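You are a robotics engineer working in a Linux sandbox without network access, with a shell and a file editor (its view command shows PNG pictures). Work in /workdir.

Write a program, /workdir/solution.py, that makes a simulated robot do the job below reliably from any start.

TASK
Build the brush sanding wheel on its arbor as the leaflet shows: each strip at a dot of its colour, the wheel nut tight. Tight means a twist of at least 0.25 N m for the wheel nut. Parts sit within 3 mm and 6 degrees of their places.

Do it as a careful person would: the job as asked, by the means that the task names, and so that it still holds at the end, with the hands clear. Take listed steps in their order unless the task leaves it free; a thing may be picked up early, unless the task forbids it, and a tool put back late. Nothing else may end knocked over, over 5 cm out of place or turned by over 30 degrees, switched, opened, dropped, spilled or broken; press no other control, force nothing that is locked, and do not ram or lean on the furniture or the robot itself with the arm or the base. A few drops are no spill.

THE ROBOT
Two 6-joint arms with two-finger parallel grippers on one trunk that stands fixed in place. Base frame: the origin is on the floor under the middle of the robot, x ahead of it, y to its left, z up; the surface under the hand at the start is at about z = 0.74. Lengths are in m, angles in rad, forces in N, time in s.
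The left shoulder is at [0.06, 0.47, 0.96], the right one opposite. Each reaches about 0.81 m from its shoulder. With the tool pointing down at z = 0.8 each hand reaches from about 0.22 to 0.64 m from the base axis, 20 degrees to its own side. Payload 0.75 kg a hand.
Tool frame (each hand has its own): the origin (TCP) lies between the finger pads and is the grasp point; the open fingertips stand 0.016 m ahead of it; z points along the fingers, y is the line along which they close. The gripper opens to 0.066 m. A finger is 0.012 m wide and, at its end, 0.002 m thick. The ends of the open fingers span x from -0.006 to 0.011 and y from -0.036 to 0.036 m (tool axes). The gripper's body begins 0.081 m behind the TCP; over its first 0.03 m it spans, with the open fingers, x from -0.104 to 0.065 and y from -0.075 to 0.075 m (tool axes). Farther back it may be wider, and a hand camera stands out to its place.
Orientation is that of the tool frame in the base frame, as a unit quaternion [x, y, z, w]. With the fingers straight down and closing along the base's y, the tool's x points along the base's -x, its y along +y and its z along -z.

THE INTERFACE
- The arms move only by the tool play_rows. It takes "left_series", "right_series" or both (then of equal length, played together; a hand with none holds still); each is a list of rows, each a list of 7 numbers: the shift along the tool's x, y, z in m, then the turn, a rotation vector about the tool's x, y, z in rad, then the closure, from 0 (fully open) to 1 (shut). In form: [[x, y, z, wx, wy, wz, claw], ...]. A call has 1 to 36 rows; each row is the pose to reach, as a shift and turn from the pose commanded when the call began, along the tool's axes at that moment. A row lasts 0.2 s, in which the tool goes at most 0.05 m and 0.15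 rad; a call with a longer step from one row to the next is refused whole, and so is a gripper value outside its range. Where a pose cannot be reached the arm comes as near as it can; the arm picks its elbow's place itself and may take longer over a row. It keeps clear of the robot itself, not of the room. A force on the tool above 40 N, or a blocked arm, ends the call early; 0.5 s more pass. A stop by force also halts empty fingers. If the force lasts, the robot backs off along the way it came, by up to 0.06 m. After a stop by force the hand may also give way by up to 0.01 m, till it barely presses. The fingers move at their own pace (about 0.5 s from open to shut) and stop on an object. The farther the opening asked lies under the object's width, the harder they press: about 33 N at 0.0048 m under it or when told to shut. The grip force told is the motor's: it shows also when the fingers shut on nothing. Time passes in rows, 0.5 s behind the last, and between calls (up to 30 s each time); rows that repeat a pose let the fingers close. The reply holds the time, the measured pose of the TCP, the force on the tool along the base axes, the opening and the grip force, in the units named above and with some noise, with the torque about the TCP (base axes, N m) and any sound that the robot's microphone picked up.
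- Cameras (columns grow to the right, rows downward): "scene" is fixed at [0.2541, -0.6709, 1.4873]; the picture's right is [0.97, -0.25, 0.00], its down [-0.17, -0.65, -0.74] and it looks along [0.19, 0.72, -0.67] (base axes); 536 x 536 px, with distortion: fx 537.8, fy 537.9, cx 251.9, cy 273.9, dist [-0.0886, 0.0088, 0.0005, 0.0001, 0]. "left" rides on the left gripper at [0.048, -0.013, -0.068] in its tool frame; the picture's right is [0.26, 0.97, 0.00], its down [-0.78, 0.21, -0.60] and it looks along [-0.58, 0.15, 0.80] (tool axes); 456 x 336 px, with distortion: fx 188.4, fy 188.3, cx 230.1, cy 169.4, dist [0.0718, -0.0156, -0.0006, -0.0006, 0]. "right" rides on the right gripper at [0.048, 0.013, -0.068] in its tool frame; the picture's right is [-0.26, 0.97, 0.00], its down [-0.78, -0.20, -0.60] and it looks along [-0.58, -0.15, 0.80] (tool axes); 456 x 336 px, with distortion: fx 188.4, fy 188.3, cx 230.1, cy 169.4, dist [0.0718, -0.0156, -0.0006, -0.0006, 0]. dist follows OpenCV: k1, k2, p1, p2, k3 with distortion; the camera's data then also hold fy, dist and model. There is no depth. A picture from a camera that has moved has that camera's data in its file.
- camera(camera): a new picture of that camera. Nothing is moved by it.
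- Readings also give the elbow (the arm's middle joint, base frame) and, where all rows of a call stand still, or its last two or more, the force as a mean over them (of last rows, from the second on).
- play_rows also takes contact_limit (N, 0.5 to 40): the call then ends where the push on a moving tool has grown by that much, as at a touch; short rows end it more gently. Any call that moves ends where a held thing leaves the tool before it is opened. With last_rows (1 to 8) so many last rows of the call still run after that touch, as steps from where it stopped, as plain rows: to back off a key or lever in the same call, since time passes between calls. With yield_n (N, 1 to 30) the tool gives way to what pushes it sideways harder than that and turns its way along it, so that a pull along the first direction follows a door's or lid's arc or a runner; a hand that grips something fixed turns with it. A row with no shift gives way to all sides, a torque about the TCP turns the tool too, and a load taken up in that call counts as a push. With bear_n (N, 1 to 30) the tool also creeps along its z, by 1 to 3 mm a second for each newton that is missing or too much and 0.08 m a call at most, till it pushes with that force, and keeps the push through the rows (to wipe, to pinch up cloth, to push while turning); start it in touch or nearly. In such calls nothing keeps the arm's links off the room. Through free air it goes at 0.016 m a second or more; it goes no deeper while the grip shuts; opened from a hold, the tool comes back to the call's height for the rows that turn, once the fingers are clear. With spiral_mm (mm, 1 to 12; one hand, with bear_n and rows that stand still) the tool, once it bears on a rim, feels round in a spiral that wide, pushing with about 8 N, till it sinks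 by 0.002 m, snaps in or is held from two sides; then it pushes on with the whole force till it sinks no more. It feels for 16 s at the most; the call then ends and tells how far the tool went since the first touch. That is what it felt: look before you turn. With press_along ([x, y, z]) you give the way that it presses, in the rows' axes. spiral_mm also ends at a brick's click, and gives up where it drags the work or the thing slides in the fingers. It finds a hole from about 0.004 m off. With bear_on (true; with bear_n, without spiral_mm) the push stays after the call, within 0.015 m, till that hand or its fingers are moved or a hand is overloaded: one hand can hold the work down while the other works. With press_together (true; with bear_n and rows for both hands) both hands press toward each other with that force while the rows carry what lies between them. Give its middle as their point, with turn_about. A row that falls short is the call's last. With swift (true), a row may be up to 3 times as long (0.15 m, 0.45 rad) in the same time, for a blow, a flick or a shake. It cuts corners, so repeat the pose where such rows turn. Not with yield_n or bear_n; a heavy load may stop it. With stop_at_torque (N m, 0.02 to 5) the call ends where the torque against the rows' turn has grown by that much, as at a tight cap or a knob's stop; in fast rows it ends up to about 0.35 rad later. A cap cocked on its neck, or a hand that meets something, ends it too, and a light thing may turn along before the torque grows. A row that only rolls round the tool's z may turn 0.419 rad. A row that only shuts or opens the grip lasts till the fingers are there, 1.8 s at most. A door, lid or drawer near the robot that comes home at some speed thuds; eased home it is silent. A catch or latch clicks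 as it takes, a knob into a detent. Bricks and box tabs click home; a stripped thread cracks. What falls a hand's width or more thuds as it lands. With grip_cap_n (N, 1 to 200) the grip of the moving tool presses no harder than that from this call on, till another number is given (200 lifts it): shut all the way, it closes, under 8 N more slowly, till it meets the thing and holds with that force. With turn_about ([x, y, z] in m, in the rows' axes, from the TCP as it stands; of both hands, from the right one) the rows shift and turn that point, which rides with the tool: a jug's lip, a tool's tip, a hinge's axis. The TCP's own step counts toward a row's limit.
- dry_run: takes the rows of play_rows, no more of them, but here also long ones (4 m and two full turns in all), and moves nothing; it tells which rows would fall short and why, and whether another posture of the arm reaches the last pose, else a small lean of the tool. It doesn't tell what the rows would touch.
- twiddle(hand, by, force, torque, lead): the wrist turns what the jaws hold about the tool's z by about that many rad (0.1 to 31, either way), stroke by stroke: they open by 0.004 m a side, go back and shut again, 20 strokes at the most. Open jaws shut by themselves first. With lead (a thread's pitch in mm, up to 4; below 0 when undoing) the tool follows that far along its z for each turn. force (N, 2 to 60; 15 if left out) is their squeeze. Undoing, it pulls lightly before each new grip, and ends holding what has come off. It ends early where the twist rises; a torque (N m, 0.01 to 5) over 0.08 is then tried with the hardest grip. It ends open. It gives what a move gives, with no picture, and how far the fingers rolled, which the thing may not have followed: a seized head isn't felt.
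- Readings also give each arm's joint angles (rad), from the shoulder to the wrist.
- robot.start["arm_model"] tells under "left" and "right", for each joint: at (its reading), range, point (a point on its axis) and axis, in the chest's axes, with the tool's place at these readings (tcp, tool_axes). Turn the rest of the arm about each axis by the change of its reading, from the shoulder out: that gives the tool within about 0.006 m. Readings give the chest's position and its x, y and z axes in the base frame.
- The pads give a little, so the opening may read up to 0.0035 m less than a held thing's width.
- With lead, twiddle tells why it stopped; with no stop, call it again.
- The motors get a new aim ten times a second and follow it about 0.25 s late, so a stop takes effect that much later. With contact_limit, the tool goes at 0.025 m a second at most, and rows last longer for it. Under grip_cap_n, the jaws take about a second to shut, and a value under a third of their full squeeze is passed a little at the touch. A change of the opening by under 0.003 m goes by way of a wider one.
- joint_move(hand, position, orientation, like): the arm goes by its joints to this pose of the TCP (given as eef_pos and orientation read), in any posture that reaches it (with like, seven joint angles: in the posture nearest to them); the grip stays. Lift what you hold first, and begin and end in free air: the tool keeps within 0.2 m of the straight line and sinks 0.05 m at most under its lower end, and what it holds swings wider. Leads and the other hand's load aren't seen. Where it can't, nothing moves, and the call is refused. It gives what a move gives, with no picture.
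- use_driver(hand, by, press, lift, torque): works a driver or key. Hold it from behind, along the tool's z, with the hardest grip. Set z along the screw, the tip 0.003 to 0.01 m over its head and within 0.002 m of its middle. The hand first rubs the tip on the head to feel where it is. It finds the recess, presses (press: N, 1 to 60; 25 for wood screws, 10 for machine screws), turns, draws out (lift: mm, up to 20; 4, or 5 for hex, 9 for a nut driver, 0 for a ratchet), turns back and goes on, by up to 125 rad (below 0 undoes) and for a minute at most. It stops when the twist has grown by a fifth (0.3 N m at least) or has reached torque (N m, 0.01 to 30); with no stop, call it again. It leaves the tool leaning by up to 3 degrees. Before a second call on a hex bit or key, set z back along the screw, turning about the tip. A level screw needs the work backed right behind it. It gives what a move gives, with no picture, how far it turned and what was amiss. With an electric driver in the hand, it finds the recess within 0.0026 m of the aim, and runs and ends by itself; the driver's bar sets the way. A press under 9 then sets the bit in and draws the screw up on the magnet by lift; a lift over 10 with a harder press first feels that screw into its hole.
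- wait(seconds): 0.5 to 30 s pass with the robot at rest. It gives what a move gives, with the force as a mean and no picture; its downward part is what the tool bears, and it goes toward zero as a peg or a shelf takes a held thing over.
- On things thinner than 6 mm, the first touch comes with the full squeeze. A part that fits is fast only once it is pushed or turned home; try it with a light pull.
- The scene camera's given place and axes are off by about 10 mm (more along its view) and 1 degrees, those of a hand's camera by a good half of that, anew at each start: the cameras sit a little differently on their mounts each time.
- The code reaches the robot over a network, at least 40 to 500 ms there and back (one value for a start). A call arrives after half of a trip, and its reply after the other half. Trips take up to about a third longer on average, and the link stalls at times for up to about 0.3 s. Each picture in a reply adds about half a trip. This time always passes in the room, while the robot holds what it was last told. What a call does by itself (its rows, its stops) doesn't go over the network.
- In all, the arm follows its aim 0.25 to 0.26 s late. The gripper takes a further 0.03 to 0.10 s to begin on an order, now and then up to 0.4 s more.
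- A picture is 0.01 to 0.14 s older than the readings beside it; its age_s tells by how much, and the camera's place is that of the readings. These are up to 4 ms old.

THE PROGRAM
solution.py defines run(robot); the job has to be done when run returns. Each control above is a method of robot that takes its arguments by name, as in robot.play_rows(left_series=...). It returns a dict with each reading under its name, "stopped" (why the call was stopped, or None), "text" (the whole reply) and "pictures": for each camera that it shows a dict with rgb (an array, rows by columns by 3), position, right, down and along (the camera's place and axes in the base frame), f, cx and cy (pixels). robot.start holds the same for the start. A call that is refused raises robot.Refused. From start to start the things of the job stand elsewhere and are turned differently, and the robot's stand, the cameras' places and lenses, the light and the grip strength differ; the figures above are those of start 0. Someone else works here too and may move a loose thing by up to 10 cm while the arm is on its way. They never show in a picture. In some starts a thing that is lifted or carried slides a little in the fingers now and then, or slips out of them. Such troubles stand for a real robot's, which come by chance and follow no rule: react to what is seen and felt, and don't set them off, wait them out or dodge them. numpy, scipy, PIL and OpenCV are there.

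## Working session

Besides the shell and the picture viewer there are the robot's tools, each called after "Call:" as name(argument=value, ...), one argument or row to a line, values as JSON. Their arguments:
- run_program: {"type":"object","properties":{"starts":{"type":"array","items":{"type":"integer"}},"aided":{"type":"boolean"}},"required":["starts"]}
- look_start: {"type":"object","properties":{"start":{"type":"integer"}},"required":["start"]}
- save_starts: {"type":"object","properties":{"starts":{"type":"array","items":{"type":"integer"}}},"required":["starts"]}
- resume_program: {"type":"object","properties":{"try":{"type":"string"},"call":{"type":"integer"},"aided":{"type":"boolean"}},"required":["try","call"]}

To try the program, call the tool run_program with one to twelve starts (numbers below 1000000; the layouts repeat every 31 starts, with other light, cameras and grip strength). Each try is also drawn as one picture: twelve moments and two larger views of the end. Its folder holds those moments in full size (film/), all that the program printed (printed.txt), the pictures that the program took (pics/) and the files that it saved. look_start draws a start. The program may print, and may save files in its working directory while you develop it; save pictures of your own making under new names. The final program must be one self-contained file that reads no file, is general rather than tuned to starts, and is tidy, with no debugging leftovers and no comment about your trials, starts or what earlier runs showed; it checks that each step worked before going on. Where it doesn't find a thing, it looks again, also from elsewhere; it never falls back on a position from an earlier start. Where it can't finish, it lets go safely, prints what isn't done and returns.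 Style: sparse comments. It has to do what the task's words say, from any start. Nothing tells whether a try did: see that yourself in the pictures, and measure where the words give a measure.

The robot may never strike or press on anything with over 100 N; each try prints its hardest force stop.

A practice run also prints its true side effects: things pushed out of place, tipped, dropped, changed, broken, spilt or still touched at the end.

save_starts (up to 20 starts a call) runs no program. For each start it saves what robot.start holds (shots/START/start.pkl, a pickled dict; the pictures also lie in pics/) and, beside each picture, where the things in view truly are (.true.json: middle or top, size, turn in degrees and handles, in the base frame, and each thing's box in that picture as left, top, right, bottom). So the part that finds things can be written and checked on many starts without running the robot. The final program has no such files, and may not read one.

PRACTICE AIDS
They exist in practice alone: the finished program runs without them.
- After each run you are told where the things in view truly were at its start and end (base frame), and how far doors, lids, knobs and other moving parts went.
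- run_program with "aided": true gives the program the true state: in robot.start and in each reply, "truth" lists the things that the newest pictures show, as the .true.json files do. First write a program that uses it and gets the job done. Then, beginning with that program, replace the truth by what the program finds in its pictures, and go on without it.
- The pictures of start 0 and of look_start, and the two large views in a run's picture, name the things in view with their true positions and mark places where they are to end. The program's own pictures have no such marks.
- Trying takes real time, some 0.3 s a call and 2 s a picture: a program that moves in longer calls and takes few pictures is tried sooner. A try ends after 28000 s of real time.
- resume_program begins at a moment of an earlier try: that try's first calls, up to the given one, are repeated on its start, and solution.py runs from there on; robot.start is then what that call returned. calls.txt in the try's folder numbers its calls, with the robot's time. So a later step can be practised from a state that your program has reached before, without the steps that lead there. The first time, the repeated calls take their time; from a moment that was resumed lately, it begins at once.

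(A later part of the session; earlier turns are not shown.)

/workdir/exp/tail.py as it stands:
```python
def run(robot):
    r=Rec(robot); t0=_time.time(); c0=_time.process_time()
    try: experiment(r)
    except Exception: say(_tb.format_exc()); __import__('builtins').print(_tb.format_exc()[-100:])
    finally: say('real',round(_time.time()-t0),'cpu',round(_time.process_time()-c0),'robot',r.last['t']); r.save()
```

```bash
cd /workdir && ls runs | tail -20; ls runs/034* | head -40; cat src/d_arm.py
```

```text
033_start37
033_start38
033_start41
033_start43
033_start44
033_start45
033_start8
033_start9
034_start1000
034_start1001
034_start1002
034_start1003
034_start1004
034_start1005
034_start1006
034_start1007
034_start1008
034_start1009
034_start1010
034_start1011
runs/034_start1000:
calls.txt
film
film.png
pics
printed.txt
solution.py

runs/034_start1001:
calls.txt
film
film.png
pics
printed.txt
solution.py

runs/034_start1002:
calls.txt
film
film.png
pics
printed.txt
solution.py

runs/034_start1003:
calls.txt
film
film.png
pics
printed.txt
solution.py

runs/034_start1004:
calls.txt
film
film.png
pics
printed.txt
solution.py

# ---------------------------------------------------------------- arms

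UPPER_ARM, FOREARM, HAND, ELBOW_BEND = 0.30585, 0.3, 0.1997, 0.1963
JOINT_LOW = np.array([-2.95, -1.7, ELBOW_BEND + 0.3, -2.6, 0.25, -2.95])
JOINT_HIGH = np.array([2.95, 1.15, 2.9, 2.6, 2.1, 2.95])
PADS = shift(0.0045, 0, 0.001)
BACK_OFF = np.array([5, 9, 10, 12, 12, 12]) * 1e-3
HELD_UP = 12 * MM


@functools.lru_cache(maxsize=64)
def hand_bulk(opening):
    """Points on the fingers and the gripper's body, the room that each needs, and the same as convex solids."""
    back = np.array([0, 6, 12, 19, 27, 36, 46, 58, 70, 84.0])
    faces = ((0.1 * back, np.minimum(4.8 + 0.37 * back, 28)),
             (np.minimum(2.1 + 0.43 * back, 42), np.minimum(4.8 + 0.2 * back, 28)))
    fingers = np.concatenate([np.c_[a * half, side * (opening / MM / 2 + y), 16 - back]
                              for y, half in faces for a in (-1, 0, 1) for side in (-1, 1)])
    body = np.array([(x, y, z) for x in (-108, -85, -65, -45, -22, 0, 22, 42, 61) for y in np.linspace(-75, 75, 9)
                     for z in (-81, -125) if abs(y) < 40 or -70 < x < 50], float)
    boxes = (((-113, 66), (-42, 42), (-76, -130)), ((-70, 47), (-80, 80), (-76, -130)), ((30, 66), (-35, 35), (-67, -130)),
             ((-45, 45), (-45, 45), (-130, -240)))
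    solids = [fingers[side * fingers[:, 1] > 0] for side in (-1, 1)] + [list(itertools.product(*box)) for box in boxes]
    return (np.r_[fingers, body] * MM, np.r_[0.02 * (16 - fingers[:, 2]), np.full(len(body), 5.0)] * MM,
            [hull(np.array(corners) * MM) for corners in solids])


class Arm:
    """One arm, steered in true tool poses: joint offsets and the camera's mount are measured, friction is fed forward."""

    def __init__(self, robot, side):
        self.robot, self.side = robot, side
        self.sign = -1 if side == "left" else 1
        self.shoulder = np.array([0.06, -0.47 * self.sign, 0.96])
        self.offsets = np.zeros(6)
        self.trim = np.zeros((3, 6))
        self.take(robot.start)
        self.command, self.closure, self.way = None, 0.0, np.zeros(6)
        view = View(robot.start["pictures"][side])
        self.lens, self.given_mount = (view.f, view.c), inv(view.given) @ self.read
        self.mount = self.given_mount @ PADS
        self.load, self.grasp = None, None

    def take(self, reply):
        side = self.side
        self.read = pose(Rotation.from_quat(reply[side + "_orientation"]).as_matrix(), reply[side + "_eef_pos"])
        self.width = reply[side + "_gripper_width"]
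        self.reply = reply

    def forward(self, q):
        a, b = q[1] + ELBOW_BEND, q[1] + q[2]
        base = rot_z(self.sign * q[0])
        wrist = self.shoulder + base @ [UPPER_ARM * np.sin(a) + FOREARM * np.sin(b), 0,
                                        UPPER_ARM * np.cos(a) + FOREARM * np.cos(b)]
        R = base @ rot_y(b) @ rot_z(self.sign * q[3]) @ rot_y(q[4]) @ rot_z(self.sign * q[5])
        return pose(R, wrist + HAND * R[:, 2]) @ PADS

    def inverse(self, T):
        """Joint angles for one pose or a stack of them; beyond reach the elbow comes out straight."""
        T = T @ inv(PADS)
        w = T[..., :3, 3] - HAND * T[..., :3, 2] - self.shoulder
        bend = np.arccos(np.clip(((w ** 2).sum(-1) - UPPER_ARM ** 2 - FOREARM ** 2) / (2 * UPPER_ARM * FOREARM), -1, 1))
        bearing = np.arctan2(w[..., 1], w[..., 0])
        a = np.arctan2(np.hypot(w[..., 0], w[..., 1]), w[..., 2]) - np.arctan2(FOREARM * np.sin(bend),
                                                                              UPPER_ARM + FOREARM * np.cos(bend))
        base = Rotation.from_euler("ZY", np.stack([bearing, a + bend], -1).reshape(-1, 2)).as_matrix()
        M = base.reshape(T.shape[:-2] + (3, 3)).swapaxes(-1, -2) @ T[..., :3, :3]
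        return np.stack([self.sign * bearing, a - ELBOW_BEND, bend + ELBOW_BEND,
                         self.sign * np.arctan2(M[..., 1, 2], M[..., 0, 2]), np.arccos(np.clip(M[..., 2, 2], -1, 1)),
                         self.sign * np.arctan2(M[..., 2, 1], -M[..., 2, 0])], -1)

    def slack(self, T):
        """How far the joints stay from their limits at these poses (rad)."""
        q = self.inverse(T)
        return np.minimum(q - JOINT_LOW, JOINT_HIGH - q).min(-1)

    @property
    def q(self):
        return self.inverse(self.read @ PADS) + self.offsets

    @property
    def T(self):
        return self.forward(self.q)

    def lag(self, q, way):
        """Where the joints come to rest beside their command after moving each way (-1, 0, 1)."""
        lever = np.linalg.norm((self.forward(q)[:3, 3] - self.shoulder)[:2]) / 0.57
        sag = np.array([0, 0.0195 * lever, 0.007, 0, 0.003, 0])
        friction = np.array([0.002, 0.0135 * lever, 0.007, 0.003, 0.003, 0.002])
        trim = np.where(way == 0, (self.trim[1] + self.trim[2]) / 2, self.trim[way.astype(int), np.arange(6)])
        return sag - friction * way + trim

    def order(self, q, way):
        return self.forward(q - self.offsets - self.lag(q, way)) @ inv(PADS)

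    def jump(self, q):
        """A joint move; afterwards the commanded pose is known again."""
        C = self.order(q, np.sign(q - self.q) * (np.abs(q - self.q) > 0.002))
        self.take(self.robot.joint_move(hand=self.side, position=C[:3, 3].tolist(),
                                        orientation=Rotation.from_matrix(C[:3, :3]).as_quat().tolist(),
                                        like=np.insert(q - self.offsets, 2, 0).tolist()))
        self.command = C

    def regain(self):
        """After a call that ended early, commands the pose at which the arm stands."""
        try:
            self.jump(self.q)
        except self.robot.Refused:
            self.command = self.read

    def play(self, orders, openings=None, **options):
        rows, last = [], self.command
        for C, closure in zip(orders, [1 - o / OPEN for o in openings] if openings else [self.closure] * len(orders)):
            far, angle = gap(last, C)
            n = int(max(far / 0.048, angle / 0.145)) + 1
            rows += [(blend(last, C, k / n), closure) for k in range(1, n + 1)]
            last = C
        for i in range(0, len(rows), 36):
            series = [[*to_vec(inv(self.command) @ C).tolist(), float(c)] for C, c in rows[i:i + 36]]
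            self.take(self.robot.play_rows(**{self.side + "_series": series}, **options))
            self.command, self.closure = rows[i:i + 36][-1]
            why = self.reply["stopped"] or next((v for k, v in self.reply.items() if "out of reach" in k), None)
            if why:
                self.regain()
            if self.load and (self.width < 0.4 * self.grasp.width or "left the tool" in (why or "")):
                raise Lost(f"the {self.release().kind.name} slipped out of the fingers")
            if why:
                raise Stopped(f"the {self.side} arm {why}")

    def release(self):
        thing, self.load = self.load, None
        thing.T = self.T @ thing.held
        return thing

    def orders(self, path):
        out, last, way = [], self.q, np.zeros(6)
        for q in path:
            moved = np.abs(q - last) > 0.0012
            way, last = np.where(moved, np.sign(q - last), way), np.where(moved, q, last)
            out.append(self.order(q, way))
        return out

    def follow(self, path, opening=None, **options):
        self.play(self.orders(path), None if opening is None else [opening] * len(path), **options)

    def straight(self, A, B, step):
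        far, angle = gap(A, B)
        n = int(max(far / step, angle / 0.11)) + 1
        return list(self.inverse(np.array([blend(A, B, k / n) for k in range(1, n + 1)])))

    def line(self, T, step=0.015):
        self.follow(self.straight(self.T, T, step))

    def run_in(self, T, start, rows):
        """Eases into T from start with every joint first backed off, so that friction holds each by a like amount."""
        path = self.inverse(np.array([blend(start, T, 1 - (1 - k / rows) ** 1.4) for k in range(rows + 1)]))
        self.way = way = np.where(path[-1] < path[0], -1.0, 1.0)
        self.play([self.order(path[0] - way * BACK_OFF, -way)] * 2 + [self.order(q, way) for q in path])

    def learn(self, T, gain):
        """Takes the miss of a run into T as a correction for the next runs."""
        where, miss = (self.way.astype(int), np.arange(6)), np.clip(self.q - self.inverse(T), -0.012, 0.012)
        if gap(self.T, T)[0] < HELD_UP:
            self.trim[where] = np.clip(self.trim[where] + gain * miss, -0.025, 0.025)

    def near(self, T, start, rows=5):
        self.run_in(T, start, rows)
        self.learn(T, 0.2)

    def reach(self, T, start, tolerance, tries, point=(0, 0, 0)):
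        """Runs in till the point (tool frame) is where it lies at pose T, in height less exactly; returns the miss."""
        for _ in range(tries):
            self.run_in(T, start, 16)
            miss = np.linalg.norm((apply(self.T, point) - apply(T, point)) * [1, 1, 0.25])
            self.learn(T, 0.45)
            if miss < tolerance:
                break
        return miss

    def press_on(self, A, B, step=0.6 * MM):
        """Carries the last run on from pose A to pose B."""
        self.play([self.order(q, self.way) for q in self.straight(A, B, step)])

    def grip(self, *openings):
        self.play([self.command] * len(openings), [min(opening, OPEN) for opening in openings])
        return self.width

    def look(self):
        view = View(self.robot.camera(camera=self.side)["pictures"][self.side])
        view.arm, view.width = self, self.width
        view.q = self.inverse(view.given @ self.given_mount @ PADS)
        self.place(view)
        return view

    def place(self, view):
        view.tool = self.forward(view.q + self.offsets)
        view.T = view.tool @ inv(self.mount)
        view.blockers = [(self.mount, finger_shape(view.width).solids)]

    def shows(self, points, T):
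        """The share of the points that would lie well inside the picture, clear of fingers and load, with the tool at T."""
        P = apply(self.mount @ inv(T), np.atleast_2d(points))
        u, v = (P[:, :2] / np.maximum(P[:, 2:], 1e-3) * self.lens[0] + self.lens[1]).T
        ok = (0.04 < P[:, 2]) & (P[:, 2] < 0.2) & (25 < v) & (v < self.lens[1][1]) & (25 < u) & (u < 2 * self.lens[1][0] - 25)
        if self.load:
            F = inv(self.mount @ self.load.held)
            ok &= ~hidden(apply(F, P), F[:3, 3], self.load.kind.shape.solids, 2 * MM)
        return ok.mean()

    def aim(self, target, toward, lean, distance, above=0.35):
        """The tool pose that shows the target at this distance, so far above the picture's middle (rad)."""
        camera = inv(self.mount)
        ray = unit(rot_y(above) @ (camera[:3, 2] * [1, 0.6, 1]))
        R = leaning(toward, lean)
        return pose(R, np.asarray(target) - R @ (camera[:3, 3] + ray * distance))

    def fit_mount(self, views):
        prior, held = self.given_mount @ PADS, np.diag(np.array([0.006] * 3 + [0.008] * 3) ** -2)
        best = Fit(prior)
        for view in views:
            view.blockers, shape = [], finger_shape(view.width)
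            shape.solids = []
            if best.score > 0.9:
                continue

            def nearness(T):
                offset, clear = match_edges(view, *shape.visible(view, T)[1:], 8)
                return -(clear * np.exp(-(offset / 5) ** 2)).mean()

            starts = sorted((prior @ shift(*d) for d in itertools.product(np.arange(-15, 16, 5) * MM, repeat=3)), key=nearness)
            best = max([best] + [fit_edges(view, shape, T, prior, held, (12, 9, 6, 4, 3, 2, 1.5)) for T in starts[:6]],
                       key=lambda fit: fit.score)
        if best.score < 0.6:
            raise Failed(f"the {self.side} camera does not show its fingers")
        T = best.T
        for view in views:
            shape = finger_shape(view.width)
            shape.solids = []
            fit = fit_edges(view, shape, T, prior, held, (3, 2, 1.5, 1.5))
            if fit.score > 0.8:
                T, prior, held = fit.T, fit.T, held + fit.info / len(views)
        self.mount = T
        for view in views:
            self.place(view)
```

```bash
cd /workdir && cat src/f_cell.py src/g_handle.py
```

```text
# ---------------------------------------------------------------- moving among things

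OVERVIEW = ((0.31, 0.42), (0.45, 0.44), (0.57, 0.44), (0.72, 0.36), (0.64, 0.18), (0.6, 0.04), (0.53, 0.24), (0.47, 0.1),
            (0.41, 0.27), (0.29, 0.24), (0.33, 0.06))


def room(opening, poses, blocks, carried=np.zeros((0, 3))):
    """For each pose of a hand, its least distance from the table and the blocks."""
    points, margins, solids = hand_bulk(round(opening, 4))
    P = np.r_[points, carried] @ poses[:, :3, :3].swapaxes(1, 2) + poses[:, None, :3, 3]
    least, balls = P[..., 2] - TABLE, []
    for block in blocks:
        near = block.distance(poses[:, :3, 3]) < 0.22
        if near.any():
            least[near] = np.minimum(least[near], block.distance(P[near]))
            balls += block.ridge()
    least = (least - np.r_[margins, np.zeros(len(carried))]).min(1)
    if balls:
        balls = np.array(balls)
        B = (balls[:, :3] - poses[:, None, :3, 3]) @ poses[:, :3, :3]
        for planes in solids:
            least = np.minimum(least, ((B @ planes[:, :3].T + planes[:, 3]).max(2) - balls[:, 3]).min(1))
    return least


def joint_path(waypoints):
    path = []
    for a, b in zip(waypoints, waypoints[1:]):
        n = int(np.linalg.norm((b - a) / [0.075, 0.075, 0.11, 0.13, 0.13, 0.14])) + 1
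        if np.abs(b - a).max() > 1e-6:
            path += [a + (b - a) * k / n for k in range(1, n + 1)]
    return path


class Cell:
    """Both arms and what stands on the table."""

    def __init__(self, robot):
        self.robot = robot
        self.arms = [Arm(robot, "left"), Arm(robot, "right")]
        self.stand = Block(shift(), 0.91, half=(0.165, 1))
        self.leaflet = Block(shift(0.92, 0, TABLE), 0.29, half=(0.28, 1))
        self.plate, self.arbor, self.things, self.unknown, self.stack = None, [], [], [], PLATE_TOP
        self.working, self.barred, self.overviews = None, [], 0

    def blocks(self, *ignored):
        return ([self.stand, self.leaflet] + [block for block in self.unknown if block not in ignored] + self.arbor +
                [thing.block() for thing in self.things if thing not in ignored and thing.T is not None])

    @staticmethod
    def rest_angles(arm):
        return arm.inverse(pose(leaning(np.pi, 0), (0.3, -0.52 * arm.sign, 1.0)))

    def begin(self):
        for arm in self.arms[::-1]:
            arm.jump(self.rest_angles(arm))

    def park(self):
        if self.working:
            self.travel(self.working, self.working.forward(self.rest_angles(self.working)))
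            self.working = None

    def travel(self, arm, T, opening=None):
        """Takes the hand to T by its joints, over whatever is in the way."""
        if self.working is not arm:
            self.park()
            self.working = arm
        carried = apply(arm.load.held, arm.load.kind.points) if arm.load else np.zeros((0, 3))
        a, b, blocks, best = arm.q, arm.inverse(T), self.blocks(arm.load), None
        for first, second in sorted(itertools.product((0, 0.06, 0.14, 0.25, 0.4), repeat=2), key=sum):
            path = joint_path([a, a - [0, first, 0, 0, 0, 0], b - [0, second, 0, 0, 0, 0], b]) or [b]
            poses = np.array([arm.forward(q) for q in [a] + [q for p, r in zip([a] + path, path) for q in ((p + r) / 2, r)]])
            free = room(max(arm.width, opening or 0), poses, blocks, carried)
            ends = [free[k] + 0.25 * np.linalg.norm(poses[:, :3, 3] - poses[k, :3, 3], axis=1) for k in (0, -1)]
            lack = (np.minimum(np.minimum(*ends) - 2 * MM, 0.025) - free).max()
            if best is None or lack < best[0] - 2 * MM:
                best = lack, path
            if lack <= 0:
                break
        arm.follow(best[1], opening)

    def viewpoint(self, target, distance, arms=None, bearing=None, slant=0.2):
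        """An arm and a pose from which its camera sees the target, as nearly as can be from the bearing and slant."""
        options = []
        for arm in arms or self.arms:
            home = bearing_of(arm.shoulder - target)
            grid = list(itertools.product(home + np.arange(-80, 81, 16) * DEG, np.arange(-0.5, 1.15, 0.1)))
            poses = np.array([arm.aim(target, toward, lean, distance) for toward, lean in grid])
            towards, leans = np.array(grid).T
            free = room(OPEN, poses, self.blocks())
            cost = 2 * np.abs(leans + 0.28 - slant) + 0.5 * np.abs(wrap(towards - (home if bearing is None else bearing)))
            cost += 0.3 * (arm is not self.working) + 1000 * np.maximum(0.03 - free, 0) + 1000 * (arm.slack(poses) < 0.04)
            options.append((cost.min(), arm.side, arm, poses[cost.argmin()]))
        cost, _, arm, T = min(options)
        return (arm, T) if cost < 12 else (None, None)

    def look_at(self, target, distance, arms=None, bearing=None, slant=0.2):
        for more in (0, 0.04, 0.08, 0.14, 0.2):
            arm, T = self.viewpoint(np.asarray(target, float), distance + more, arms, bearing, slant)
            if arm:
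                self.travel(arm, T, None if arm.load else OPEN)
                return arm.look()
        raise Failed("no way to look at a place")

    def cover(self, view, *ignored):
        """Lets the known things hide what lies behind them in this view."""
        known = [(self.plate, PLATE)] + [(thing.T, thing.kind.shape) for thing in self.things
                                         if thing not in ignored and thing.T is not None]
        view.blockers[1:] = [(inv(view.T) @ T, shape.solids) for T, shape in known if gap(view.T, T)[0] < 0.45]
        return view

    def overview(self):
        """Pictures of the whole table, each time from another side."""
        swing = (0, 0.3, -0.7, 0.7, -0.3)[self.overviews % 5]
        self.overviews += 1
        return [self.look_at((x, 0.03 - y * arm.sign, TABLE), 0.3, [arm], np.pi + arm.sign * swing, 0.2 + 0.15 * abs(swing))
                for arm in self.arms for x, y in OVERVIEW]

    def survey(self):
        """Looks over the table, finds the arbor's plate, and calibrates both arms on it."""
        self.arbor, self.things, self.unknown = [], [], [Block(shift(z=TABLE), 0.14, half=(2, 2))]
        for arm in self.arms:
            arm.offsets = np.zeros(6)
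        views = self.overview()
        for arm in self.arms:
            arm.fit_mount([view for view in views if view.arm is arm])
        self.plate = find_plate(views)
        self.unknown = [Block(shift(z=TABLE), 0.075, half=(2, 2)), Block(self.plate, STUD_TOP + 0.01, 0.03)]
        close = []
        for arm in self.arms[::-1]:
            home = bearing_of(arm.shoulder - self.plate[:3, 3])
            for swing, slant in ((-1.1, 1.0), (-0.5, 0.5), (0.1, 1.0), (0.6, 0.5), (1.1, 1.0)):
                close.append(self.look_at(self.plate[:3, 3] + 0.03 * UP, 0.22, [arm], home + swing, slant))
        for radius, across, angle in ((0.03, 0.03, 0.08), (0.005, 0.01, 0.02), (0.003, 0.01, 0.02)):
            sigma = [across] * 3 + [angle] * 3
            fits = [(view, refine(view, PLATE, self.plate, sigma, radius, (0.96, 1, 1.04))[0]) for view in close + views]
            sightings = [(view.arm, view.q, fit) for view, fit in fits if fit.score > 0.6 and fit.count > 150]
            self.plate, misses = calibrate(self.arms, sightings, self.plate)
            for view in close + views:
                view.arm.place(view)
        for arm in self.arms:
            if sum(a is arm and miss < 3 for (a, _, _), miss in zip(sightings, misses)) < 3:
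                raise Failed(f"the {arm.side} camera does not find the arbor's plate")
        self.arbor = [Block(self.plate, PLATE_TOP, 0.012, (0.048, 0.048)), Block(self.plate, HEX_TOP, 0.01),
                      Block(self.plate, STUD_TOP, 0.006)]
        self.arbor += [Block(self.plate @ shift(*bolt), PLATE_TOP + 0.008, 0.008)
                       for bolt in itertools.product((-0.045, 0.045), repeat=2)]
        leaflet = find_leaflet(views, self.plate)
        if leaflet is not None:
            self.leaflet = Block(leaflet @ pose(rot_y(0.514)) @ shift(0.1), 0.29, half=(0.103, 0.23), bottom=-0.1)
        return close + views
# ---------------------------------------------------------------- finding and handling loose things

STAND_OFF = 0.04
REGRASP_COST = 2.0


class Handler(Cell):
    """Finds loose things, and brings them to where they are wanted, changing the hold on the table if need be."""

    def take_stock(self):
        for tries_left in (2, 1, 0):
            try:
                return self.list_things(self.survey())
            except Failed as trouble:
                if not tries_left:
                    raise
                print(f"Looking again: {trouble}.")

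    def list_things(self, views):
        self.things = [Thing(kind) for kind in (HUB, FLANGE, FLANGE, NUT, COLLAR)]
        for thing in self.things:
            thing.T = self.spot_round(views, thing.kind, [0])[1]
        racks = find_racks(views)[:2]
        if len({kind for _, kind in racks}) < 2:
            raise Failed("the racks of strips are not found")
        for T, kind in racks:
            rack = Thing(RACK, T)
            self.things.append(rack)
            for pocket in POCKETS:
                self.things.append(Thing(kind, T @ pocket))
                self.things[-1].rack = rack
        self.unknown = []

    def loose(self, *kinds):
        return [thing for thing in self.things if thing.kind in kinds and not thing.fitted]

    def spot_round(self, views, kind, floors):
        """The score and pose of the surest upright thing on one of these levels that is not a known one."""
        others = self.blocks(*self.unknown)
        found = [(score, T) for floor in floors for score, T in find_round(views, kind, TABLE + floor)
                 if score > 0.5 and min(block.distance(apply(T, kind.middle)) for block in others) > 0.003]
        return max(found, key=lambda option: option[0], default=(0, None))

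    def follow_rack(self, views, rack):
        """Takes up a shift of a rack, with the strips in it."""
        parts = [rack] + [thing for thing in self.things if thing.rack is rack and thing.T is not None]
        moves = [np.eye(4)] + [T @ inv(rack.T) for T, _ in find_racks(views) if gap(T, rack.T)[0] < 0.13]
        scores = [np.mean([painted(views, part.kind, move @ part.T) for part in parts]) for move in moves]
        if max(scores) > scores[0] + 0.25:
            for part in parts:
                part.T = moves[np.argmax(scores)] @ part.T

    def spot(self, views, thing):
        """Gives the thing its pose in these views, if they show it."""
        kind = thing.kind
        if kind in (COARSE, FINE):
            if thing.rack:
                self.follow_rack(views, thing.rack)
            alike = [other.block() for other in self.things if other.T is not None and other.kind in (kind, HUB)]
            guesses = find_strip(views, kind, alike + self.arbor + [self.leaflet], self.blocks(*self.unknown)[1:])
            score, T = confirm([self.cover(view) for view in views], kind, guesses)
        else:
            heights = np.arange(self.stack, STUD_TOP, 0.007) if kind is not NUT else ()
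            score, T = confirm(views, kind, [self.plate @ shift(z=height) for height in heights])
            if score < 0.55:
                score, T = self.spot_round(views, kind, [0, PLATE_RIM, RACK.block.top] + [self.stack] * (self.stack > 0.09))
            if T is None and isinstance(kind, RollerKind):
                guesses = find_toppled(views, kind, self.blocks(*self.unknown))
                score, T = confirm([self.cover(view) for view in views], kind, guesses)
        thing.T = T if score > 0.4 else None
        return thing.T is not None

    def search(self, thing):
        """Looks for a thing round its last place, then all over the table."""
        views, centre = [], thing.last_place
        self.unknown = [Block(shift(z=TABLE), 0.075, half=(2, 2))]
        try:
            if centre is not None:
                views = self.look_round(centre)
            if not (views and self.spot(views, thing)) and not self.spot(views + self.overview(), thing):
                raise Failed(f"the {thing.kind.name} is not found")
            found = thing.T
            if centre is None or np.linalg.norm((found[:3, 3] - centre)[:2]) > 0.12:
                thing.lose()
                if not self.spot(self.look_round(found[:3, 3]), thing):
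                    thing.T = found
        finally:
            self.unknown = []

    def look_round(self, place):
        return [self.look_at(np.r_[place[:2], TABLE + 0.02], 0.23, None, bearing, slant)
                for bearing, slant in ((np.pi, 0.2), (np.pi / 2, 0.6), (-np.pi / 2, 0.6))]

    def hold_costs(self, thing, places, rise, grasps=None, ignored=(), added=()):
        """For each place, arm and grasp: the cost of the best turn of the thing, and which turn that is."""
        kind, blocks, grasps = thing.kind, self.blocks(thing, *ignored) + list(added), grasps or thing.grasps()
        turned = (np.array(places)[:, None] @ kind.turns).reshape(-1, 4, 4)
        cost = np.full((len(turned), 2, len(grasps)), np.inf)
        for (a, arm), (g, grasp) in itertools.product(enumerate(self.arms), enumerate(grasps)):
            T = turned @ grasp.T
            slack = np.min([arm.slack(P) for P in (T, T @ shift(z=-STAND_OFF - 0.015), shift(z=rise) @ T)], 0)
            k = np.flatnonzero(slack > -0.05)
            if len(k):
                free = np.min([room(grasp.opening, P, blocks) for P in (T[k], T[k] @ shift(z=-STAND_OFF))], 0)
                strain = 4 * np.maximum(0.3 - slack[k], 0) + (slack[k] < 0.04) * (3 - 30 * slack[k])
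                squeeze = 150 * np.maximum(0.005 - free, 0) + 1500 * np.maximum(-free, 0)
                failures = sum(np.linalg.norm((T[k] - B) @ [0, 0, -0.1, 1], axis=1) < 0.03 for B in self.barred)
                cost[k, a, g] = np.where(free < -0.004, np.inf, grasp.cost + strain + squeeze + 2 * failures)
        cost = cost.reshape(len(places), len(kind.turns), 2, -1)
        return cost.min(1), cost.argmin(1)

    def pick_cost(self, thing, **changes):
        return np.inf if thing.T is None else self.hold_costs(thing, [thing.T], 0.04, **changes)[0].min()

    def stations(self, thing, shunned=(), lying=False):
        """Free places on the table at which the thing may be put down, and how tight each is."""
        spots = np.array([(x, y, TABLE) for x in np.arange(0.33, 0.5, 0.02) for y in np.arange(-0.3, 0.33, 0.02)])
        free = np.min([block.distance(spots + 0.005 * UP) for block in self.blocks(thing) + list(shunned)], 0)
        chosen = []
        for k in np.argsort(-np.minimum(free, 0.075) + 0.02 * np.abs(spots[:, 1]) + 0.05 * np.abs(spots[:, 0] - 0.37)):
            if len(chosen) < 8 and all(np.linalg.norm(spots[k] - spots[j]) > 0.07 for j in chosen):
                chosen.append(k)
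        ways = [turn(yaw) @ thing.kind.rests[0] for yaw in np.arange(0, 359 / len(thing.kind.turns), 15) * DEG]
        ways += [turn(yaw) @ rest for rest in thing.kind.rests[1:] for yaw in np.arange(0, 359, 45) * DEG if lying]
        return ([shift(*spots[k]) @ way for k in chosen for way in ways],
                np.repeat(np.where(free[chosen] > 0.04, 40 * np.maximum(0.075 - free[chosen], 0), np.inf), len(ways)))

    def route(self, thing, goals, rise):
        """The next move: cost, arm, grasp, turn at the pick, where the thing goes, and which goal that is, if any."""
        pick, pick_turn = self.hold_costs(thing, [thing.T], 0.04)
        put, put_turn = self.hold_costs(thing, goals, rise)
        put[:, :, len(thing.kind.grasps):] = np.inf
        places = list(goals)
        if thing.fallen() or not (pick + put).min() < pick.min() + put.min() + REGRASP_COST:
            stations, tight = self.stations(thing, lying=thing.fallen())
            at, at_turn = self.hold_costs(thing, stations, 0.04)
            onward = np.where([T[2, 2] > 0.9 for T in stations], (at + put.min(0)).min((1, 2)), np.inf)
            for _ in range(3):
                via = at + (onward + REGRASP_COST + tight)[:, None, None]
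                onward = np.minimum(onward, (at + via.min(0)).min((1, 2)))
            put = np.r_[put + (np.inf if thing.fallen() else 0), via]
            places, put_turn = places + stations, np.r_[put_turn, at_turn]
        n, a, g = np.unravel_index((pick + put).argmin(), put.shape)
        turns = thing.kind.turns
        return ((pick + put)[n, a, g], self.arms[a], thing.grasps()[g], turns[pick_turn[0, a, g]],
                places[n] @ turns[put_turn[n, a, g]], n if n < len(goals) else None)

    def move_aside(self, thing, shunned):
        """Stands a part at a free place away from the shunned block; tells whether there was a way."""
        stations, tight = self.stations(thing, [shunned])
        places = [place for place, cost in zip(stations, tight) if cost <= tight.min() + 0.5]
        cost, arm, grasp, turned, target, _ = self.route(thing, places, 0.04)
        if np.isfinite(cost):
            self.pick(arm, thing, grasp, turned)
            self.set_down(arm, target, grasp.opening)
        return np.isfinite(cost)

    def make_room(self, thing):
        """Stands a part aside that keeps the hands from this thing; tells whether there was one."""
        hard = self.pick_cost(thing)
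        parts = [part for part in self.loose(COLLAR, FLANGE, HUB, NUT, COARSE, FINE) if part is not thing and part.T is not None]
        near = sorted(parts, key=lambda part: gap(part.T, thing.T)[0])[:5]
        options = [(self.pick_cost(thing, ignored=group) + 2 * REGRASP_COST * size, group[0])
                   for size in (1, 2) for group in itertools.combinations(near, size)]
        return any(cost < hard and self.move_aside(other, Block(shift(*thing.T[:2, 3], TABLE), 0.1, 0.12))
                   for cost, other in sorted(options, key=lambda option: option[0]))

    def get_at(self, thing):
        """Finds a thing, and clears away what hems it in."""
        if thing.T is None:
            self.search(thing)
        for _ in range(3):
            if self.pick_cost(thing) < 5 or not self.make_room(thing):
                break

    def pick(self, arm, thing, grasp, turned):
        kind, T = thing.kind, thing.T @ turned
        self.barred.append(T @ grasp.T)
        self.travel(arm, T @ grasp.T @ shift(z=-STAND_OFF - 0.012), grasp.opening)
        for _ in range(3):
            ready = T @ grasp.T @ shift(z=-STAND_OFF)
            arm.near(ready, ready @ shift(z=-0.008))
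            fit = sight(self.cover(arm.look(), thing), kind, T, rest_sigma(kind, T, 0.008, 0.12), 0.015, count=3)
            if fit.score < (0.42 if kind.round else 0.5):
                thing.lose()
                raise Lost(f"the {kind.name} is not where it was")
            (far, angle), T = gap(T, fit.world), kind.settled(fit.world)
            thing.T = T
            if far < 0.008 and angle < 0.12:
                break
        goal = self.barred[-1] = T @ grasp.T
        miss = arm.reach(goal, goal @ shift(z=-0.03), 0, 1)
        if gap(arm.T, goal)[0] > HELD_UP:
            arm.line(ready, 0.008)
            raise Failed(f"the hand is held up on its way to the {kind.name}")
        if miss > 1.6 * MM:
            arm.reach(goal, goal @ shift(z=-0.008), 1.6 * MM, 2)
        if grasp.press:
            arm.press_on(goal, shift(z=-grasp.press) @ goal)
        thing.held = inv(arm.T) @ T
        thing.held[1, 3] = inv(grasp.T)[1, 3]
        if abs(arm.grip(0) - grasp.width) > 0.004:
            self.let_go(arm, grasp.opening)
            thing.lose()
            raise Lost(f"the grip missed the {kind.name}")
        self.barred.pop()
        arm.load, arm.grasp, thing.T, thing.rack = thing, grasp, None, None
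        arm.line(shift(z=0.04) @ arm.T, 0.008)

    def let_go(self, arm, opening):
        width = arm.width
        if arm.load:
            arm.release()
        arm.grip(*(min(width + more, opening) for more in (0.004, 0.008)), opening)
        with contextlib.suppress(Stopped):
            arm.line(arm.T @ shift(z=-STAND_OFF), 0.01)

    def check_hold(self, arm):
        """Measures how the thing sits in the hand, where it may have slid down or swung; returns the picture."""
        thing, view, options = arm.load, arm.look(), []
        kind, edge_on, expected = thing.kind, arm.grasp.width < 0.012, view.tool @ thing.held
        sigma = np.array([0.004] * 3 + [0.04, 0.04, 0.002 if kind.round else 0.04]) * (0.25 if edge_on else 1)
        drops = [drop for drop in (0, 0.006, 0.012) if drop < kind.block.top / 2]
        yaws = (0, -0.15, 0.15, -0.3, 0.3) if kind is NUT else (0,)
        for swings in ((0,), (-0.12, 0.12, -0.25, 0.25, -0.42, 0.42)):
            for swing, drop, yaw in itertools.product(swings, drops, yaws):
                swung = view.tool @ pose(rot_y(swing), (0, 0, 0.009)) @ shift(z=-0.009) @ thing.held
                guess = shift(z=-drop) @ swung @ turn(yaw)
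                fit = sight(view, kind, guess, sigma, 0.002 if edge_on else 0.005, count=2, coloured=False)
                options.append((fit.score - 0.3 * tilt_of(inv(expected) @ fit.world) - 3 * drop - 0.05 * (swing != 0), fit))
            merit, best = max(options, key=lambda option: option[0])
            if edge_on or merit > 0.72:
                break
        if best.score < (0.25 if edge_on else 0.42):
            raise Lost(f"the {kind.name} sits askew in the hand")
        thing.held = inv(view.tool) @ best.world
        return view

    def check_square(self, arm):
        """As check_hold, for a thing that must not have swung in the fingers."""
        self.check_hold(arm)
        if tilt_of(arm.grasp.T @ arm.load.held) > 0.16:
            raise Lost(f"the {arm.load.kind.name} has swung in the fingers")

    def carry(self, arm, T):
        """Takes the held thing to pose T, coming down on it."""
        goal = T @ inv(arm.load.held)
        if gap(arm.T, goal)[0] > 0.02:
            self.travel(arm, shift(z=0.012) @ goal)
        arm.near(goal, shift(z=0.006) @ goal)

    def set_down(self, arm, T, opening, look=True):
        thing = arm.load
        self.carry(arm, shift(z=0.022) @ T)
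        if look:
            self.check_hold(arm)
        goal = T @ inv(thing.held)
        arm.line(shift(z=0.012) @ goal, 0.005)
        arm.reach(shift(z=0.004) @ goal, shift(z=0.01) @ goal, 2 * MM, 2)
        arm.press_on(shift(z=0.004) @ goal, shift(z=-0.004) @ goal)
        self.let_go(arm, opening)
        thing.T = shift(*(apply(thing.T, thing.kind.middle) - apply(T, thing.kind.middle))[:2]) @ T

    def lift_out(self, arm):
        """Lifts the held thing over the arbor's height; tells whether it came along."""
        start = arm.T
        rise = np.clip(TABLE + STUD_TOP + 0.01 - (start @ arm.load.held)[2, 3], 0.02, 0.12)
        with contextlib.suppress(Stopped):
            arm.line(shift(z=rise) @ start, 0.004)
        return arm.T[2, 3] - start[2, 3] > 0.4 * rise

    def put_aside(self, arm):
        """Puts whatever the hand holds on the table; what is stuck is let go where it is."""
        thing, grasp = arm.load, Grasp(UP, 0, 0, arm.grasp.width)
        if not self.lift_out(arm):
            return self.let_go(arm, grasp.opening)
        thing.goal = None
        stations, tight = self.stations(thing, lying=arm.grasp not in thing.kind.grasps)
        measured = thing.held
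        for share in (0, 0.5, 1):
            thing.held = blend(measured, inv(arm.grasp.T), share)
            grasp.T = shift(z=0.002) @ inv(thing.held)
            cost, best_turn = (a[:, self.arms.index(arm), 0] for a in self.hold_costs(thing, stations, 0.04, [grasp]))
            n = (cost + np.minimum(tight, 10)).argmin()
            if np.isfinite(cost[n]):
                break
        self.set_down(arm, stations[n] @ thing.kind.turns[best_turn[n]], grasp.opening, look=False)

    def fetch(self, thing, goals, rise):
        """Ends with the thing in a hand that can take it to a goal: the arm, the grasp, and that pose."""
        for _ in range(6):
            self.get_at(thing)
            cost, arm, grasp, turned, target, number = self.route(thing, goals, rise)
            if not np.isfinite(cost):
                raise Failed(f"no hold takes the {thing.kind.name} to its place")
            self.pick(arm, thing, grasp, turned)
            if number is not None:
                return arm, grasp, target
            self.set_down(arm, target, grasp.opening)
        raise Failed(f"the {thing.kind.name} does not get into a fit hold")
```

```bash
cd /workdir && cat src/h_job.py src/i_run.py
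```

```text
# ---------------------------------------------------------------- the job

STRIP_DEPTH = 0.025
PITCH, TIGHT, JUST_TIGHT = 1.5 * MM, 0.45, 0.3
PECKS = np.array([(0, 0), (0, 0), (1, 0), (-1, 0), (0, 1), (0, -1), (0, 0), (0, 0)])


class Job(Handler):
    """The steps of the leaflet."""

    def insist(self, step, thing):
        """Does a step with a thing, and starts over after whatever goes wrong."""
        for _ in range(8):
            try:
                self.free_hands()
                return step(thing)
            except (Failed, self.robot.Refused) as trouble:
                print(f"Trying again: {trouble}.")
                thing.lose()
        raise Failed(f"the {thing.kind.name} could not be fitted")

    def attempt(self, thing, put, is_home):
        """Fits one part, and goes on only when it is seen in its place."""
        def fit(thing):
            if thing.goal is None or not is_home(thing):
                thing.goal = None
                put(thing)
                if not is_home(thing):
                    thing.goal = None
                    raise Lost(f"the {thing.kind.name} is not in its place")
            thing.T, thing.fitted = thing.goal, True

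        self.insist(fit, thing)

    def free_hands(self):
        for arm in self.arms:
            if arm.load:
                self.put_aside(arm)

    def sunk(self, arm, mouth):
        return mouth[2, 3] - (arm.T @ arm.load.held)[2, 3]

    def enter(self, arm, mouth, tolerance, gently=False):
        """Lowers the held thing's foot into a close fit; tells whether it went in."""
        held = arm.load.held
        goal = mouth @ inv(held)
        arm.reach(shift(z=0.004) @ goal, shift(z=0.01) @ goal, tolerance, 4, held[:3, 3])
        first, second = (-0.0045, -0.0095) if gently else (-0.008, -0.014)
        arm.press_on(shift(z=0.004) @ goal, shift(z=first) @ goal)
        if (0.002 if gently else -1) < self.sunk(arm, mouth) < 0.006:
            arm.press_on(shift(z=first) @ goal, shift(z=second) @ goal)
        return self.sunk(arm, mouth) >= min(0.006, 0.7 * (mouth[2, 3] - arm.load.goal[2, 3]))

    def close_look(self, arm, target, bearing=None, slant=0.7):
        """A picture from where the hand is, if that shows the target well, else from a better place."""
        if arm and arm.shows(target, arm.T) > 0 and bearing is None:
            return arm.look()
        return self.look_at(target, 0.15, None, bearing, slant)

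    # ---- collar, flanges and hub

    def slide_on(self, thing):
        seat = self.plate @ shift(z=self.stack)
        arm, grasp, seat = self.fetch(thing, [seat], STUD_TOP - self.stack + 0.025)
        mouth = shift(z=HEX_TOP - self.stack) @ seat
        self.carry(arm, shift(z=STUD_TOP - HEX_TOP + 0.008) @ mouth)
        thing.goal = seat
        for peck in PECKS:
            self.check_square(arm)
            arm.line(shift(z=0.012) @ mouth @ inv(thing.held), 0.004)
            if self.enter(arm, mouth @ shift(*peck * MM), 0.7 * MM, thing.kind.round):
                break
            self.carry(arm, shift(z=0.008) @ mouth)
        else:
            raise Failed(f"the {thing.kind.name} does not go onto the arbor")
        with contextlib.suppress(Stopped):
            arm.line(shift(z=-0.003) @ seat @ inv(thing.held), 0.004)
        self.let_go(arm, grasp.opening)

    def is_seated(self, thing):
        """Whether the ring or hub is seen lying on the stack."""
        top = thing.goal[:3, 3] + thing.kind.block.top * UP
        for bearing in (None, 0.75 * np.pi, 1.25 * np.pi):
            view = self.close_look(self.working, top, bearing)
            fit = sight(view, thing.kind, thing.goal, [0.003] * 3 + [0.04, 0.04, 0.02], 0.005, count=2)
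            off = (inv(thing.goal) @ fit.world)[:3, 3]
            if fit.score > 0.42 and np.hypot(*off[:2]) < 0.003 and -0.003 < off[2] < 0.0015 and tilt_of(fit.world) < 0.06:
                return True
        return False

    def wheel_block(self):
        return Block(self.plate, HEX_TOP, 0.088, bottom=0.03)

    def stack_up(self, kind):
        thing = max(self.loose(kind), key=lambda t: self.pick_cost(t, added=[self.wheel_block()]))
        self.attempt(thing, self.slide_on, self.is_seated)
        self.stack += kind.block.top
        return thing

    def keep_handy(self, thing):
        """Stands a part aside if the full wheel would keep the hands from it."""
        self.get_at(thing)
        if self.pick_cost(thing, added=[self.wheel_block()]) > 3:
            self.move_aside(thing, self.wheel_block())

    # ---- strips

    def see_wheel(self, view, hub, guess=None):
        """The hub's pose as this picture has it, or None."""
        if view.arm.load:
            view.blockers.append((view.arm.mount @ view.arm.load.held, view.arm.load.kind.shape.solids))
        if guess is None:
            fit = sight(view, WHEEL, hub.T, [0.003, 0.003, 0.002, 0.015, 0.015, 0.04], 0.003)
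        else:
            fit = sight(view, WHEEL, guess, [0.0007] * 3 + [0.005, 0.005, 0.015])
        return fit.world if fit.score > 0.6 else guess

    def wheel_from_above(self, arm, hub, mouth):
        """With the strip held over the wheel, moves aside till the hub's top is well in view, and sights it."""
        top, over = apply(hub.T, level(circle(SLOT_RADIUS, 12), STRIP_HEIGHT)), shift(z=0.032) @ mouth
        tool = over @ inv(arm.load.held)
        moves = [shift(*far * heading(bearing_of(-tool[:3, 2])) + aside * mouth[:3, 0] + up * UP)
                 for far in np.arange(-0.02, 0.08, 0.01) for aside in (0, 0.015, 0.03) for up in (0, 0.015)]
        move = max(moves, key=lambda M: min(arm.shows(top, M @ tool), 0.85) - 5 * np.linalg.norm(M[:3, 3]) -
                   (arm.slack(M @ tool) < 0.03))
        self.carry(arm, move @ over)
        wheel = self.see_wheel(self.check_hold(arm), hub)
        arm.line(over @ inv(arm.load.held), 0.008)
        return hub.T if wheel is None else wheel

    def is_caught(self, arm, T):
        """A light pull away from the hub tells a strip in its slot from one beside it."""
        goal = T @ inv(arm.load.held)
        before = arm.T @ arm.load.held
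        with contextlib.suppress(Stopped):
            arm.line(shift(*0.008 * T[:3, 0]) @ goal, 0.001)
        moved = (arm.T @ arm.load.held - before)[:3, 3] @ T[:3, 0]
        arm.line(goal, 0.002)
        return moved < 0.0045

    def slot_in(self, strip, hub, slot):
        place = turn(slot * np.pi / 6) @ shift(SLOT_RADIUS, 0, STRIP_HEIGHT)
        arm, grasp, _ = self.fetch(strip, [hub.T @ place @ shift(z=-STRIP_DEPTH)], STRIP_DEPTH + 0.045)
        strip.goal = hub.T @ place @ shift(z=-STRIP_HEIGHT)
        for n, peck in enumerate(PECKS):
            if n % 2 == 0:
                wheel = self.wheel_from_above(arm, hub, hub.T @ place)
                arm.line(shift(z=0.015) @ wheel @ place @ inv(strip.held), 0.004)
            self.carry(arm, shift(z=0.008) @ wheel @ place)
            wheel = self.see_wheel(self.check_hold(arm), hub, wheel)
            if self.enter(arm, wheel @ place @ shift(*peck * MM), 0.7 * MM):
                deep = wheel @ place @ shift(z=-STRIP_DEPTH)
                arm.line(deep @ inv(strip.held), 0.003)
                if self.sunk(arm, deep) > -0.015 and (grasp.width > 0.012 or self.is_caught(arm, deep)):
                    self.let_go(arm, grasp.opening)
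                    return
            arm.line(shift(z=0.012) @ wheel @ place @ inv(strip.held), 0.004)
        raise Failed(f"the {strip.kind.name} does not go into its slot")

    def slot_state(self, strip, hub):
        """Whether the strip's colour shows in its slot, and whether it shows beside it, as when the strip stands proud."""
        colour = strip.kind.spots[0][2]
        place = turn(np.round(yaw_of(inv(hub.T) @ strip.goal) / (np.pi / 6)) * np.pi / 6) @ shift(SLOT_RADIUS, 0, STRIP_HEIGHT)
        points = apply(place, level([(0, -1), (0, 1), (-0.8, 0), (1, 0), (0, 5.7), (0, -5.7), (5, 4.8), (5, -4.8)], 0) * MM)
        for swing in (None, 1, -1, 0.5, -0.5):
            bearing = None if swing is None else np.pi + wrap(yaw_of(strip.goal) + np.pi / 2, np.pi) * swing
            view = self.close_look(self.working, apply(hub.T, points[0]), bearing)
            wheel = self.see_wheel(view, hub)
            if wheel is not None:
                P, eye = apply(inv(view.T) @ wheel, points), (inv(wheel) @ view.T)[:3, 3]
                slant = apply(inv(place), eye)
                if view.sees(P).all() and not hidden(points, eye, WHEEL.shape.solids).any() and abs(slant[1]) > 0.25 * slant[2]:
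                    shows = colour(view.sample(view.soft, view.project(P)) / view.white)
                    return shows[:4].sum() >= 3, shows[4:].sum() >= 1
        raise Failed("a slot of the hub cannot be seen")

    def push_home(self, strip):
        """Presses a strip that stands proud down with the shut fingertips."""
        touches = [Grasp(np.array([0.012, 0, STRIP_HEIGHT + 0.002]), toward, lean, 0.0)
                   for toward in np.arange(0, 360, 30) * DEG for lean in np.arange(15, 50, 10) * DEG]
        cost = self.hold_costs(strip, [strip.goal], 0.06, touches)[0][0]
        a, g = np.unravel_index(cost.argmin(), cost.shape)
        if not np.isfinite(cost[a, g]):
            raise Failed(f"no finger gets to the {strip.kind.name}")
        arm, goal = self.arms[a], strip.goal @ touches[g].T
        self.travel(arm, shift(z=0.055) @ goal, 0.001)
        arm.line(shift(z=-0.008) @ goal, 0.002)
        arm.line(shift(z=0.03) @ goal)
        arm.grip(OPEN)

    def is_slotted(self, strip, hub):
        for _ in range(3):
            filled, proud = self.slot_state(strip, hub)
            if not (filled and proud):
                return filled
            self.push_home(strip)
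        raise Failed(f"a {strip.kind.name} sticks in its slot")

    def next_strip(self, kind, hub, slots):
        """The strip and slot to do next, paired so that few strips need a change of hold."""
        strips = [strip for strip in self.loose(kind) if strip.T is not None]
        if not strips:
            return self.loose(kind)[0], slots[0]
        places = [hub.T @ turn(slot * np.pi / 6) @ shift(SLOT_RADIUS, 0, STRIP_HEIGHT - STRIP_DEPTH) for slot in slots]
        put = self.hold_costs(strips[0], places, STRIP_DEPTH + 0.045, kind.grasps)[0].clip(0, 50)
        pick = np.array([self.hold_costs(strip, [strip.T], 0.04, kind.grasps)[0] for strip in strips]).clip(0, 50)
        cost = np.minimum((pick + put).min((2, 3)), pick.min((2, 3)) + put.min((1, 2)) + 1.5 * REGRASP_COST)
        i, j = min(zip(*linear_sum_assignment(cost)), key=lambda pair: pick[pair[0]].min() + 3 * strips[pair[0]].T[0, 3])
        return strips[i], slots[j]

    def fill(self, kind, hub, slots):
        while slots:
            strip, slot = self.next_strip(kind, hub, slots)
            self.attempt(strip, lambda s: self.slot_in(s, hub, slot), lambda s: self.is_slotted(s, hub))
            slots.remove(slot)

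    # ---- the nut

    def sweep(self, arm, hold, most):
        """First and last turn about the arbor of a clockwise stroke that the hand can make in this hold."""
        axis = shift(*self.plate[:3, 3])
        turns = bearing_of(arm.shoulder - axis[:3, 3]) - bearing_of(-hold[:3, 2]) + np.arange(-72, 73, 2) * DEG
        poses = np.array([axis @ turn(a) @ hold for a in turns])
        ok = (arm.slack(poses) > 0.06) & (arm.slack(shift(z=0.02) @ poses) > 0.04)
        ok &= room(OPEN, poses, [self.leaflet]) > 0.01
        spans = [list(group) for good, group in itertools.groupby(range(len(turns)), ok.__getitem__) if good]
        span = max(spans, key=len, default=[len(turns) // 2])
        spare = max(turns[span[-1]] - turns[span[0]] - most, 0) / 2
        return turns[span[-1]] - spare, turns[span[0]] + spare

    def swing(self, arm, hold, first, last, step, sink=0.0, **options):
        turns = np.linspace(0, 1, int(abs(first - last) / step) + 2)[1:]
        axis = shift(*self.plate[:3, 3])
        poses = np.array([axis @ shift(z=-sink * t) @ turn(first + (last - first) * t) @ hold for t in turns])
        arm.follow(list(arm.inverse(poses)), **options)

    def stroke(self, arm, hold, first, last, torque=TIGHT):
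        """Turns the pinched nut clockwise; tells whether the twist stopped it."""
        try:
            self.swing(arm, hold, first, last, 0.075, (first - last) / (2 * np.pi) * PITCH, stop_at_torque=torque)
        except Stopped as stop:
            return "torque" in str(stop)
        return False

    def swing_back(self, arm, hold, first):
        now = first - wrap(first + bearing_of(-hold[:3, 2]) - bearing_of(-arm.T[:3, 2]) - 1) - 1
        self.swing(arm, hold, now, first, 0.12)

    def start_nut(self, nut):
        top = shift(*self.plate[:3, 3]) @ shift(z=STUD_TOP)
        arm, _, _ = self.fetch(nut, [top, top @ turn(18 * DEG)], 0.03)
        nut.goal = shift(z=self.stack - STUD_TOP) @ top
        for peck in PECKS:
            self.carry(arm, shift(z=0.016) @ top @ turn(self.sweep(arm, shift(z=STUD_TOP) @ inv(nut.held), 1.0)[0]))
            self.check_square(arm)
            hold = shift(z=STUD_TOP - 0.008) @ inv(nut.held)
            first, last = self.sweep(arm, hold, 1.0)
            goal = top @ shift(*1.5 * MM * peck) @ turn(first) @ inv(nut.held)
            arm.reach(shift(z=0.005) @ goal, shift(z=0.011) @ goal, 0.8 * MM, 5, nut.held[:3, 3])
            arm.press_on(shift(z=0.005) @ goal, shift(z=-0.008) @ goal)
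            pressed = self.sunk(arm, top)
            self.stroke(arm, hold, first, last)
            if max(pressed, self.sunk(arm, top)) > 2.5 * MM:
                return self.let_go(arm, OPEN)
            self.swing_back(arm, shift(z=0.004) @ hold, first)
            if not self.lift_out(arm):
                return self.let_go(arm, OPEN)
        raise Failed("the wheel nut does not go onto the stud")

    def screw_down(self, nut):
        """Turns a nut that sits on the stud till it is tight; tells whether it was there."""
        axis = self.plate[:3, 3]
        for bearing in (None, 0.8 * np.pi, 1.2 * np.pi):
            view = self.close_look(self.working, axis + (STUD_TOP + 0.01) * UP, bearing, 1.0)
            height = nut_height(view, axis, (self.stack - 0.006, STUD_TOP + 0.004), 0.04)
            if height is not None:
                break
        else:
            return False
        pinches = [Grasp(np.array([-0.006, 0, 0.011]), 0, lean * DEG, 0.043).T for lean in (30, 35, 40, 45)]
        arm, pinch = max(itertools.product(self.arms, pinches),
                         key=lambda pair: np.subtract(*self.sweep(pair[0], shift(z=height) @ pair[1], np.pi)))
        first, last = self.sweep(arm, shift(z=height) @ pinch, 2.2)
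        start = shift(*axis) @ shift(z=height) @ turn(first) @ pinch
        self.travel(arm, start @ shift(z=-STAND_OFF), OPEN)
        arm.line(start, 0.005)
        stops, mark, turned = 0, height, 0.0
        while stops < 2 and turned < 8 * np.pi:
            hold = shift(z=height) @ pinch
            if not 0.038 < arm.grip(0) < 0.05:
                self.let_go(arm, OPEN)
                raise Lost("the grip missed the nut")
            stopped = self.stroke(arm, shift(z=-0.003) @ hold, first, last, TIGHT if turned < 5 * np.pi else JUST_TIGHT)
            arm.grip(0.05, OPEN)
            self.swing_back(arm, hold, first)
            seen = nut_height(arm.look(), axis, (height - 0.006, height + 0.005), 0.01)
            height = (height + 3 * (seen or height)) / 4
            stops = stops + 1 if stopped and height < self.stack + 2 * MM else 0
            mark, turned = (height, 0.0) if height < mark - MM else (mark, turned + first - last)
        arm.line(arm.T @ shift(z=-STAND_OFF), 0.01)
        if stops < 2:
            raise Failed("the wheel nut does not run down the thread" if height > self.stack + 2 * MM else
                         "the wheel nut does not get tight")
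        return True

    def build(self):
        self.begin()
        self.take_stock()
        self.stack_up(COLLAR)
        self.stack_up(FLANGE)
        for thing in self.loose(FLANGE, NUT):
            self.insist(self.keep_handy, thing)
        hub = self.stack_up(HUB)
        hub.T = self.plate @ shift(z=self.stack - STRIP_HEIGHT)
        self.fill(COARSE, hub, [1, 3, 5, 7, 9, 11])
        self.fill(FINE, hub, [0, 2, 4, 6, 8, 10])
        self.stack_up(FLANGE)
        self.attempt(self.loose(NUT)[0], self.start_nut, self.screw_down)
        self.park()

    def give_up(self):
        """Puts down what a hand holds, and takes the hands away."""
        with contextlib.suppress(Failed, self.robot.Refused):
            self.free_hands()
        with contextlib.suppress(Failed, self.robot.Refused):
            for arm in self.arms:
                if arm.load or arm.width < OPEN - 0.004:
                    self.let_go(arm, OPEN)
            self.park()
def run(robot):
    job = Job(robot)
    try:
        job.build()
        print("The wheel is built and its nut is tight.")
    except Exception as trouble:
        job.give_up()
        left = [thing.kind.name for thing in job.things if thing.kind is not RACK and not thing.fitted]
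        print(f"Not finished: {trouble}. Still to be fitted: {', '.join(left) or 'everything'}.")
```

```bash
cd /workdir && cat runs/034_start1007/printed.txt | cut -c1-250 | head -40; cat build.py; cat exp/full.py | head -120
```

```text
Looking again: the racks of strips are not found.
Trying again: the right arm stopped in row 7 (right hand): the force on the tool passed its limit at 40 N (the readings are from after the stop); the commanded pose is now the measured one.
Trying again: the right arm stopped in row 3 (right hand): the force on the tool passed its limit at 40 N (the readings are from after the stop); the commanded pose is now the measured one.
Trying again: the right arm stopped in row 2 (right hand): the force on the tool passed its limit at 40 N (the readings are from after the stop); the commanded pose is now the measured one.
Trying again: the right arm stopped in row 4 (right hand): the force on the tool passed its limit at 40 N (the readings are from after the stop); the commanded pose is now the measured one.
Trying again: the hand is held up on its way to the hub.
Trying again: the hub is not where it was.
The wheel is built and its nut is tight.
import sys,glob
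s='\n\n'.join(open(f).read().strip()+'\n' for f in sorted(glob.glob('/workdir/src/*.py')))
if len(sys.argv)>1:
    s+='\n\n'+open('/workdir/exp/rec.py').read()+'\n\n'+open(f'/workdir/exp/{sys.argv[1]}.py').read()+'\n\n'+open('/workdir/exp/tail.py').read()
open('/workdir/solution.py','w').write(s)
_run=run
def experiment(r): _run(r)
```

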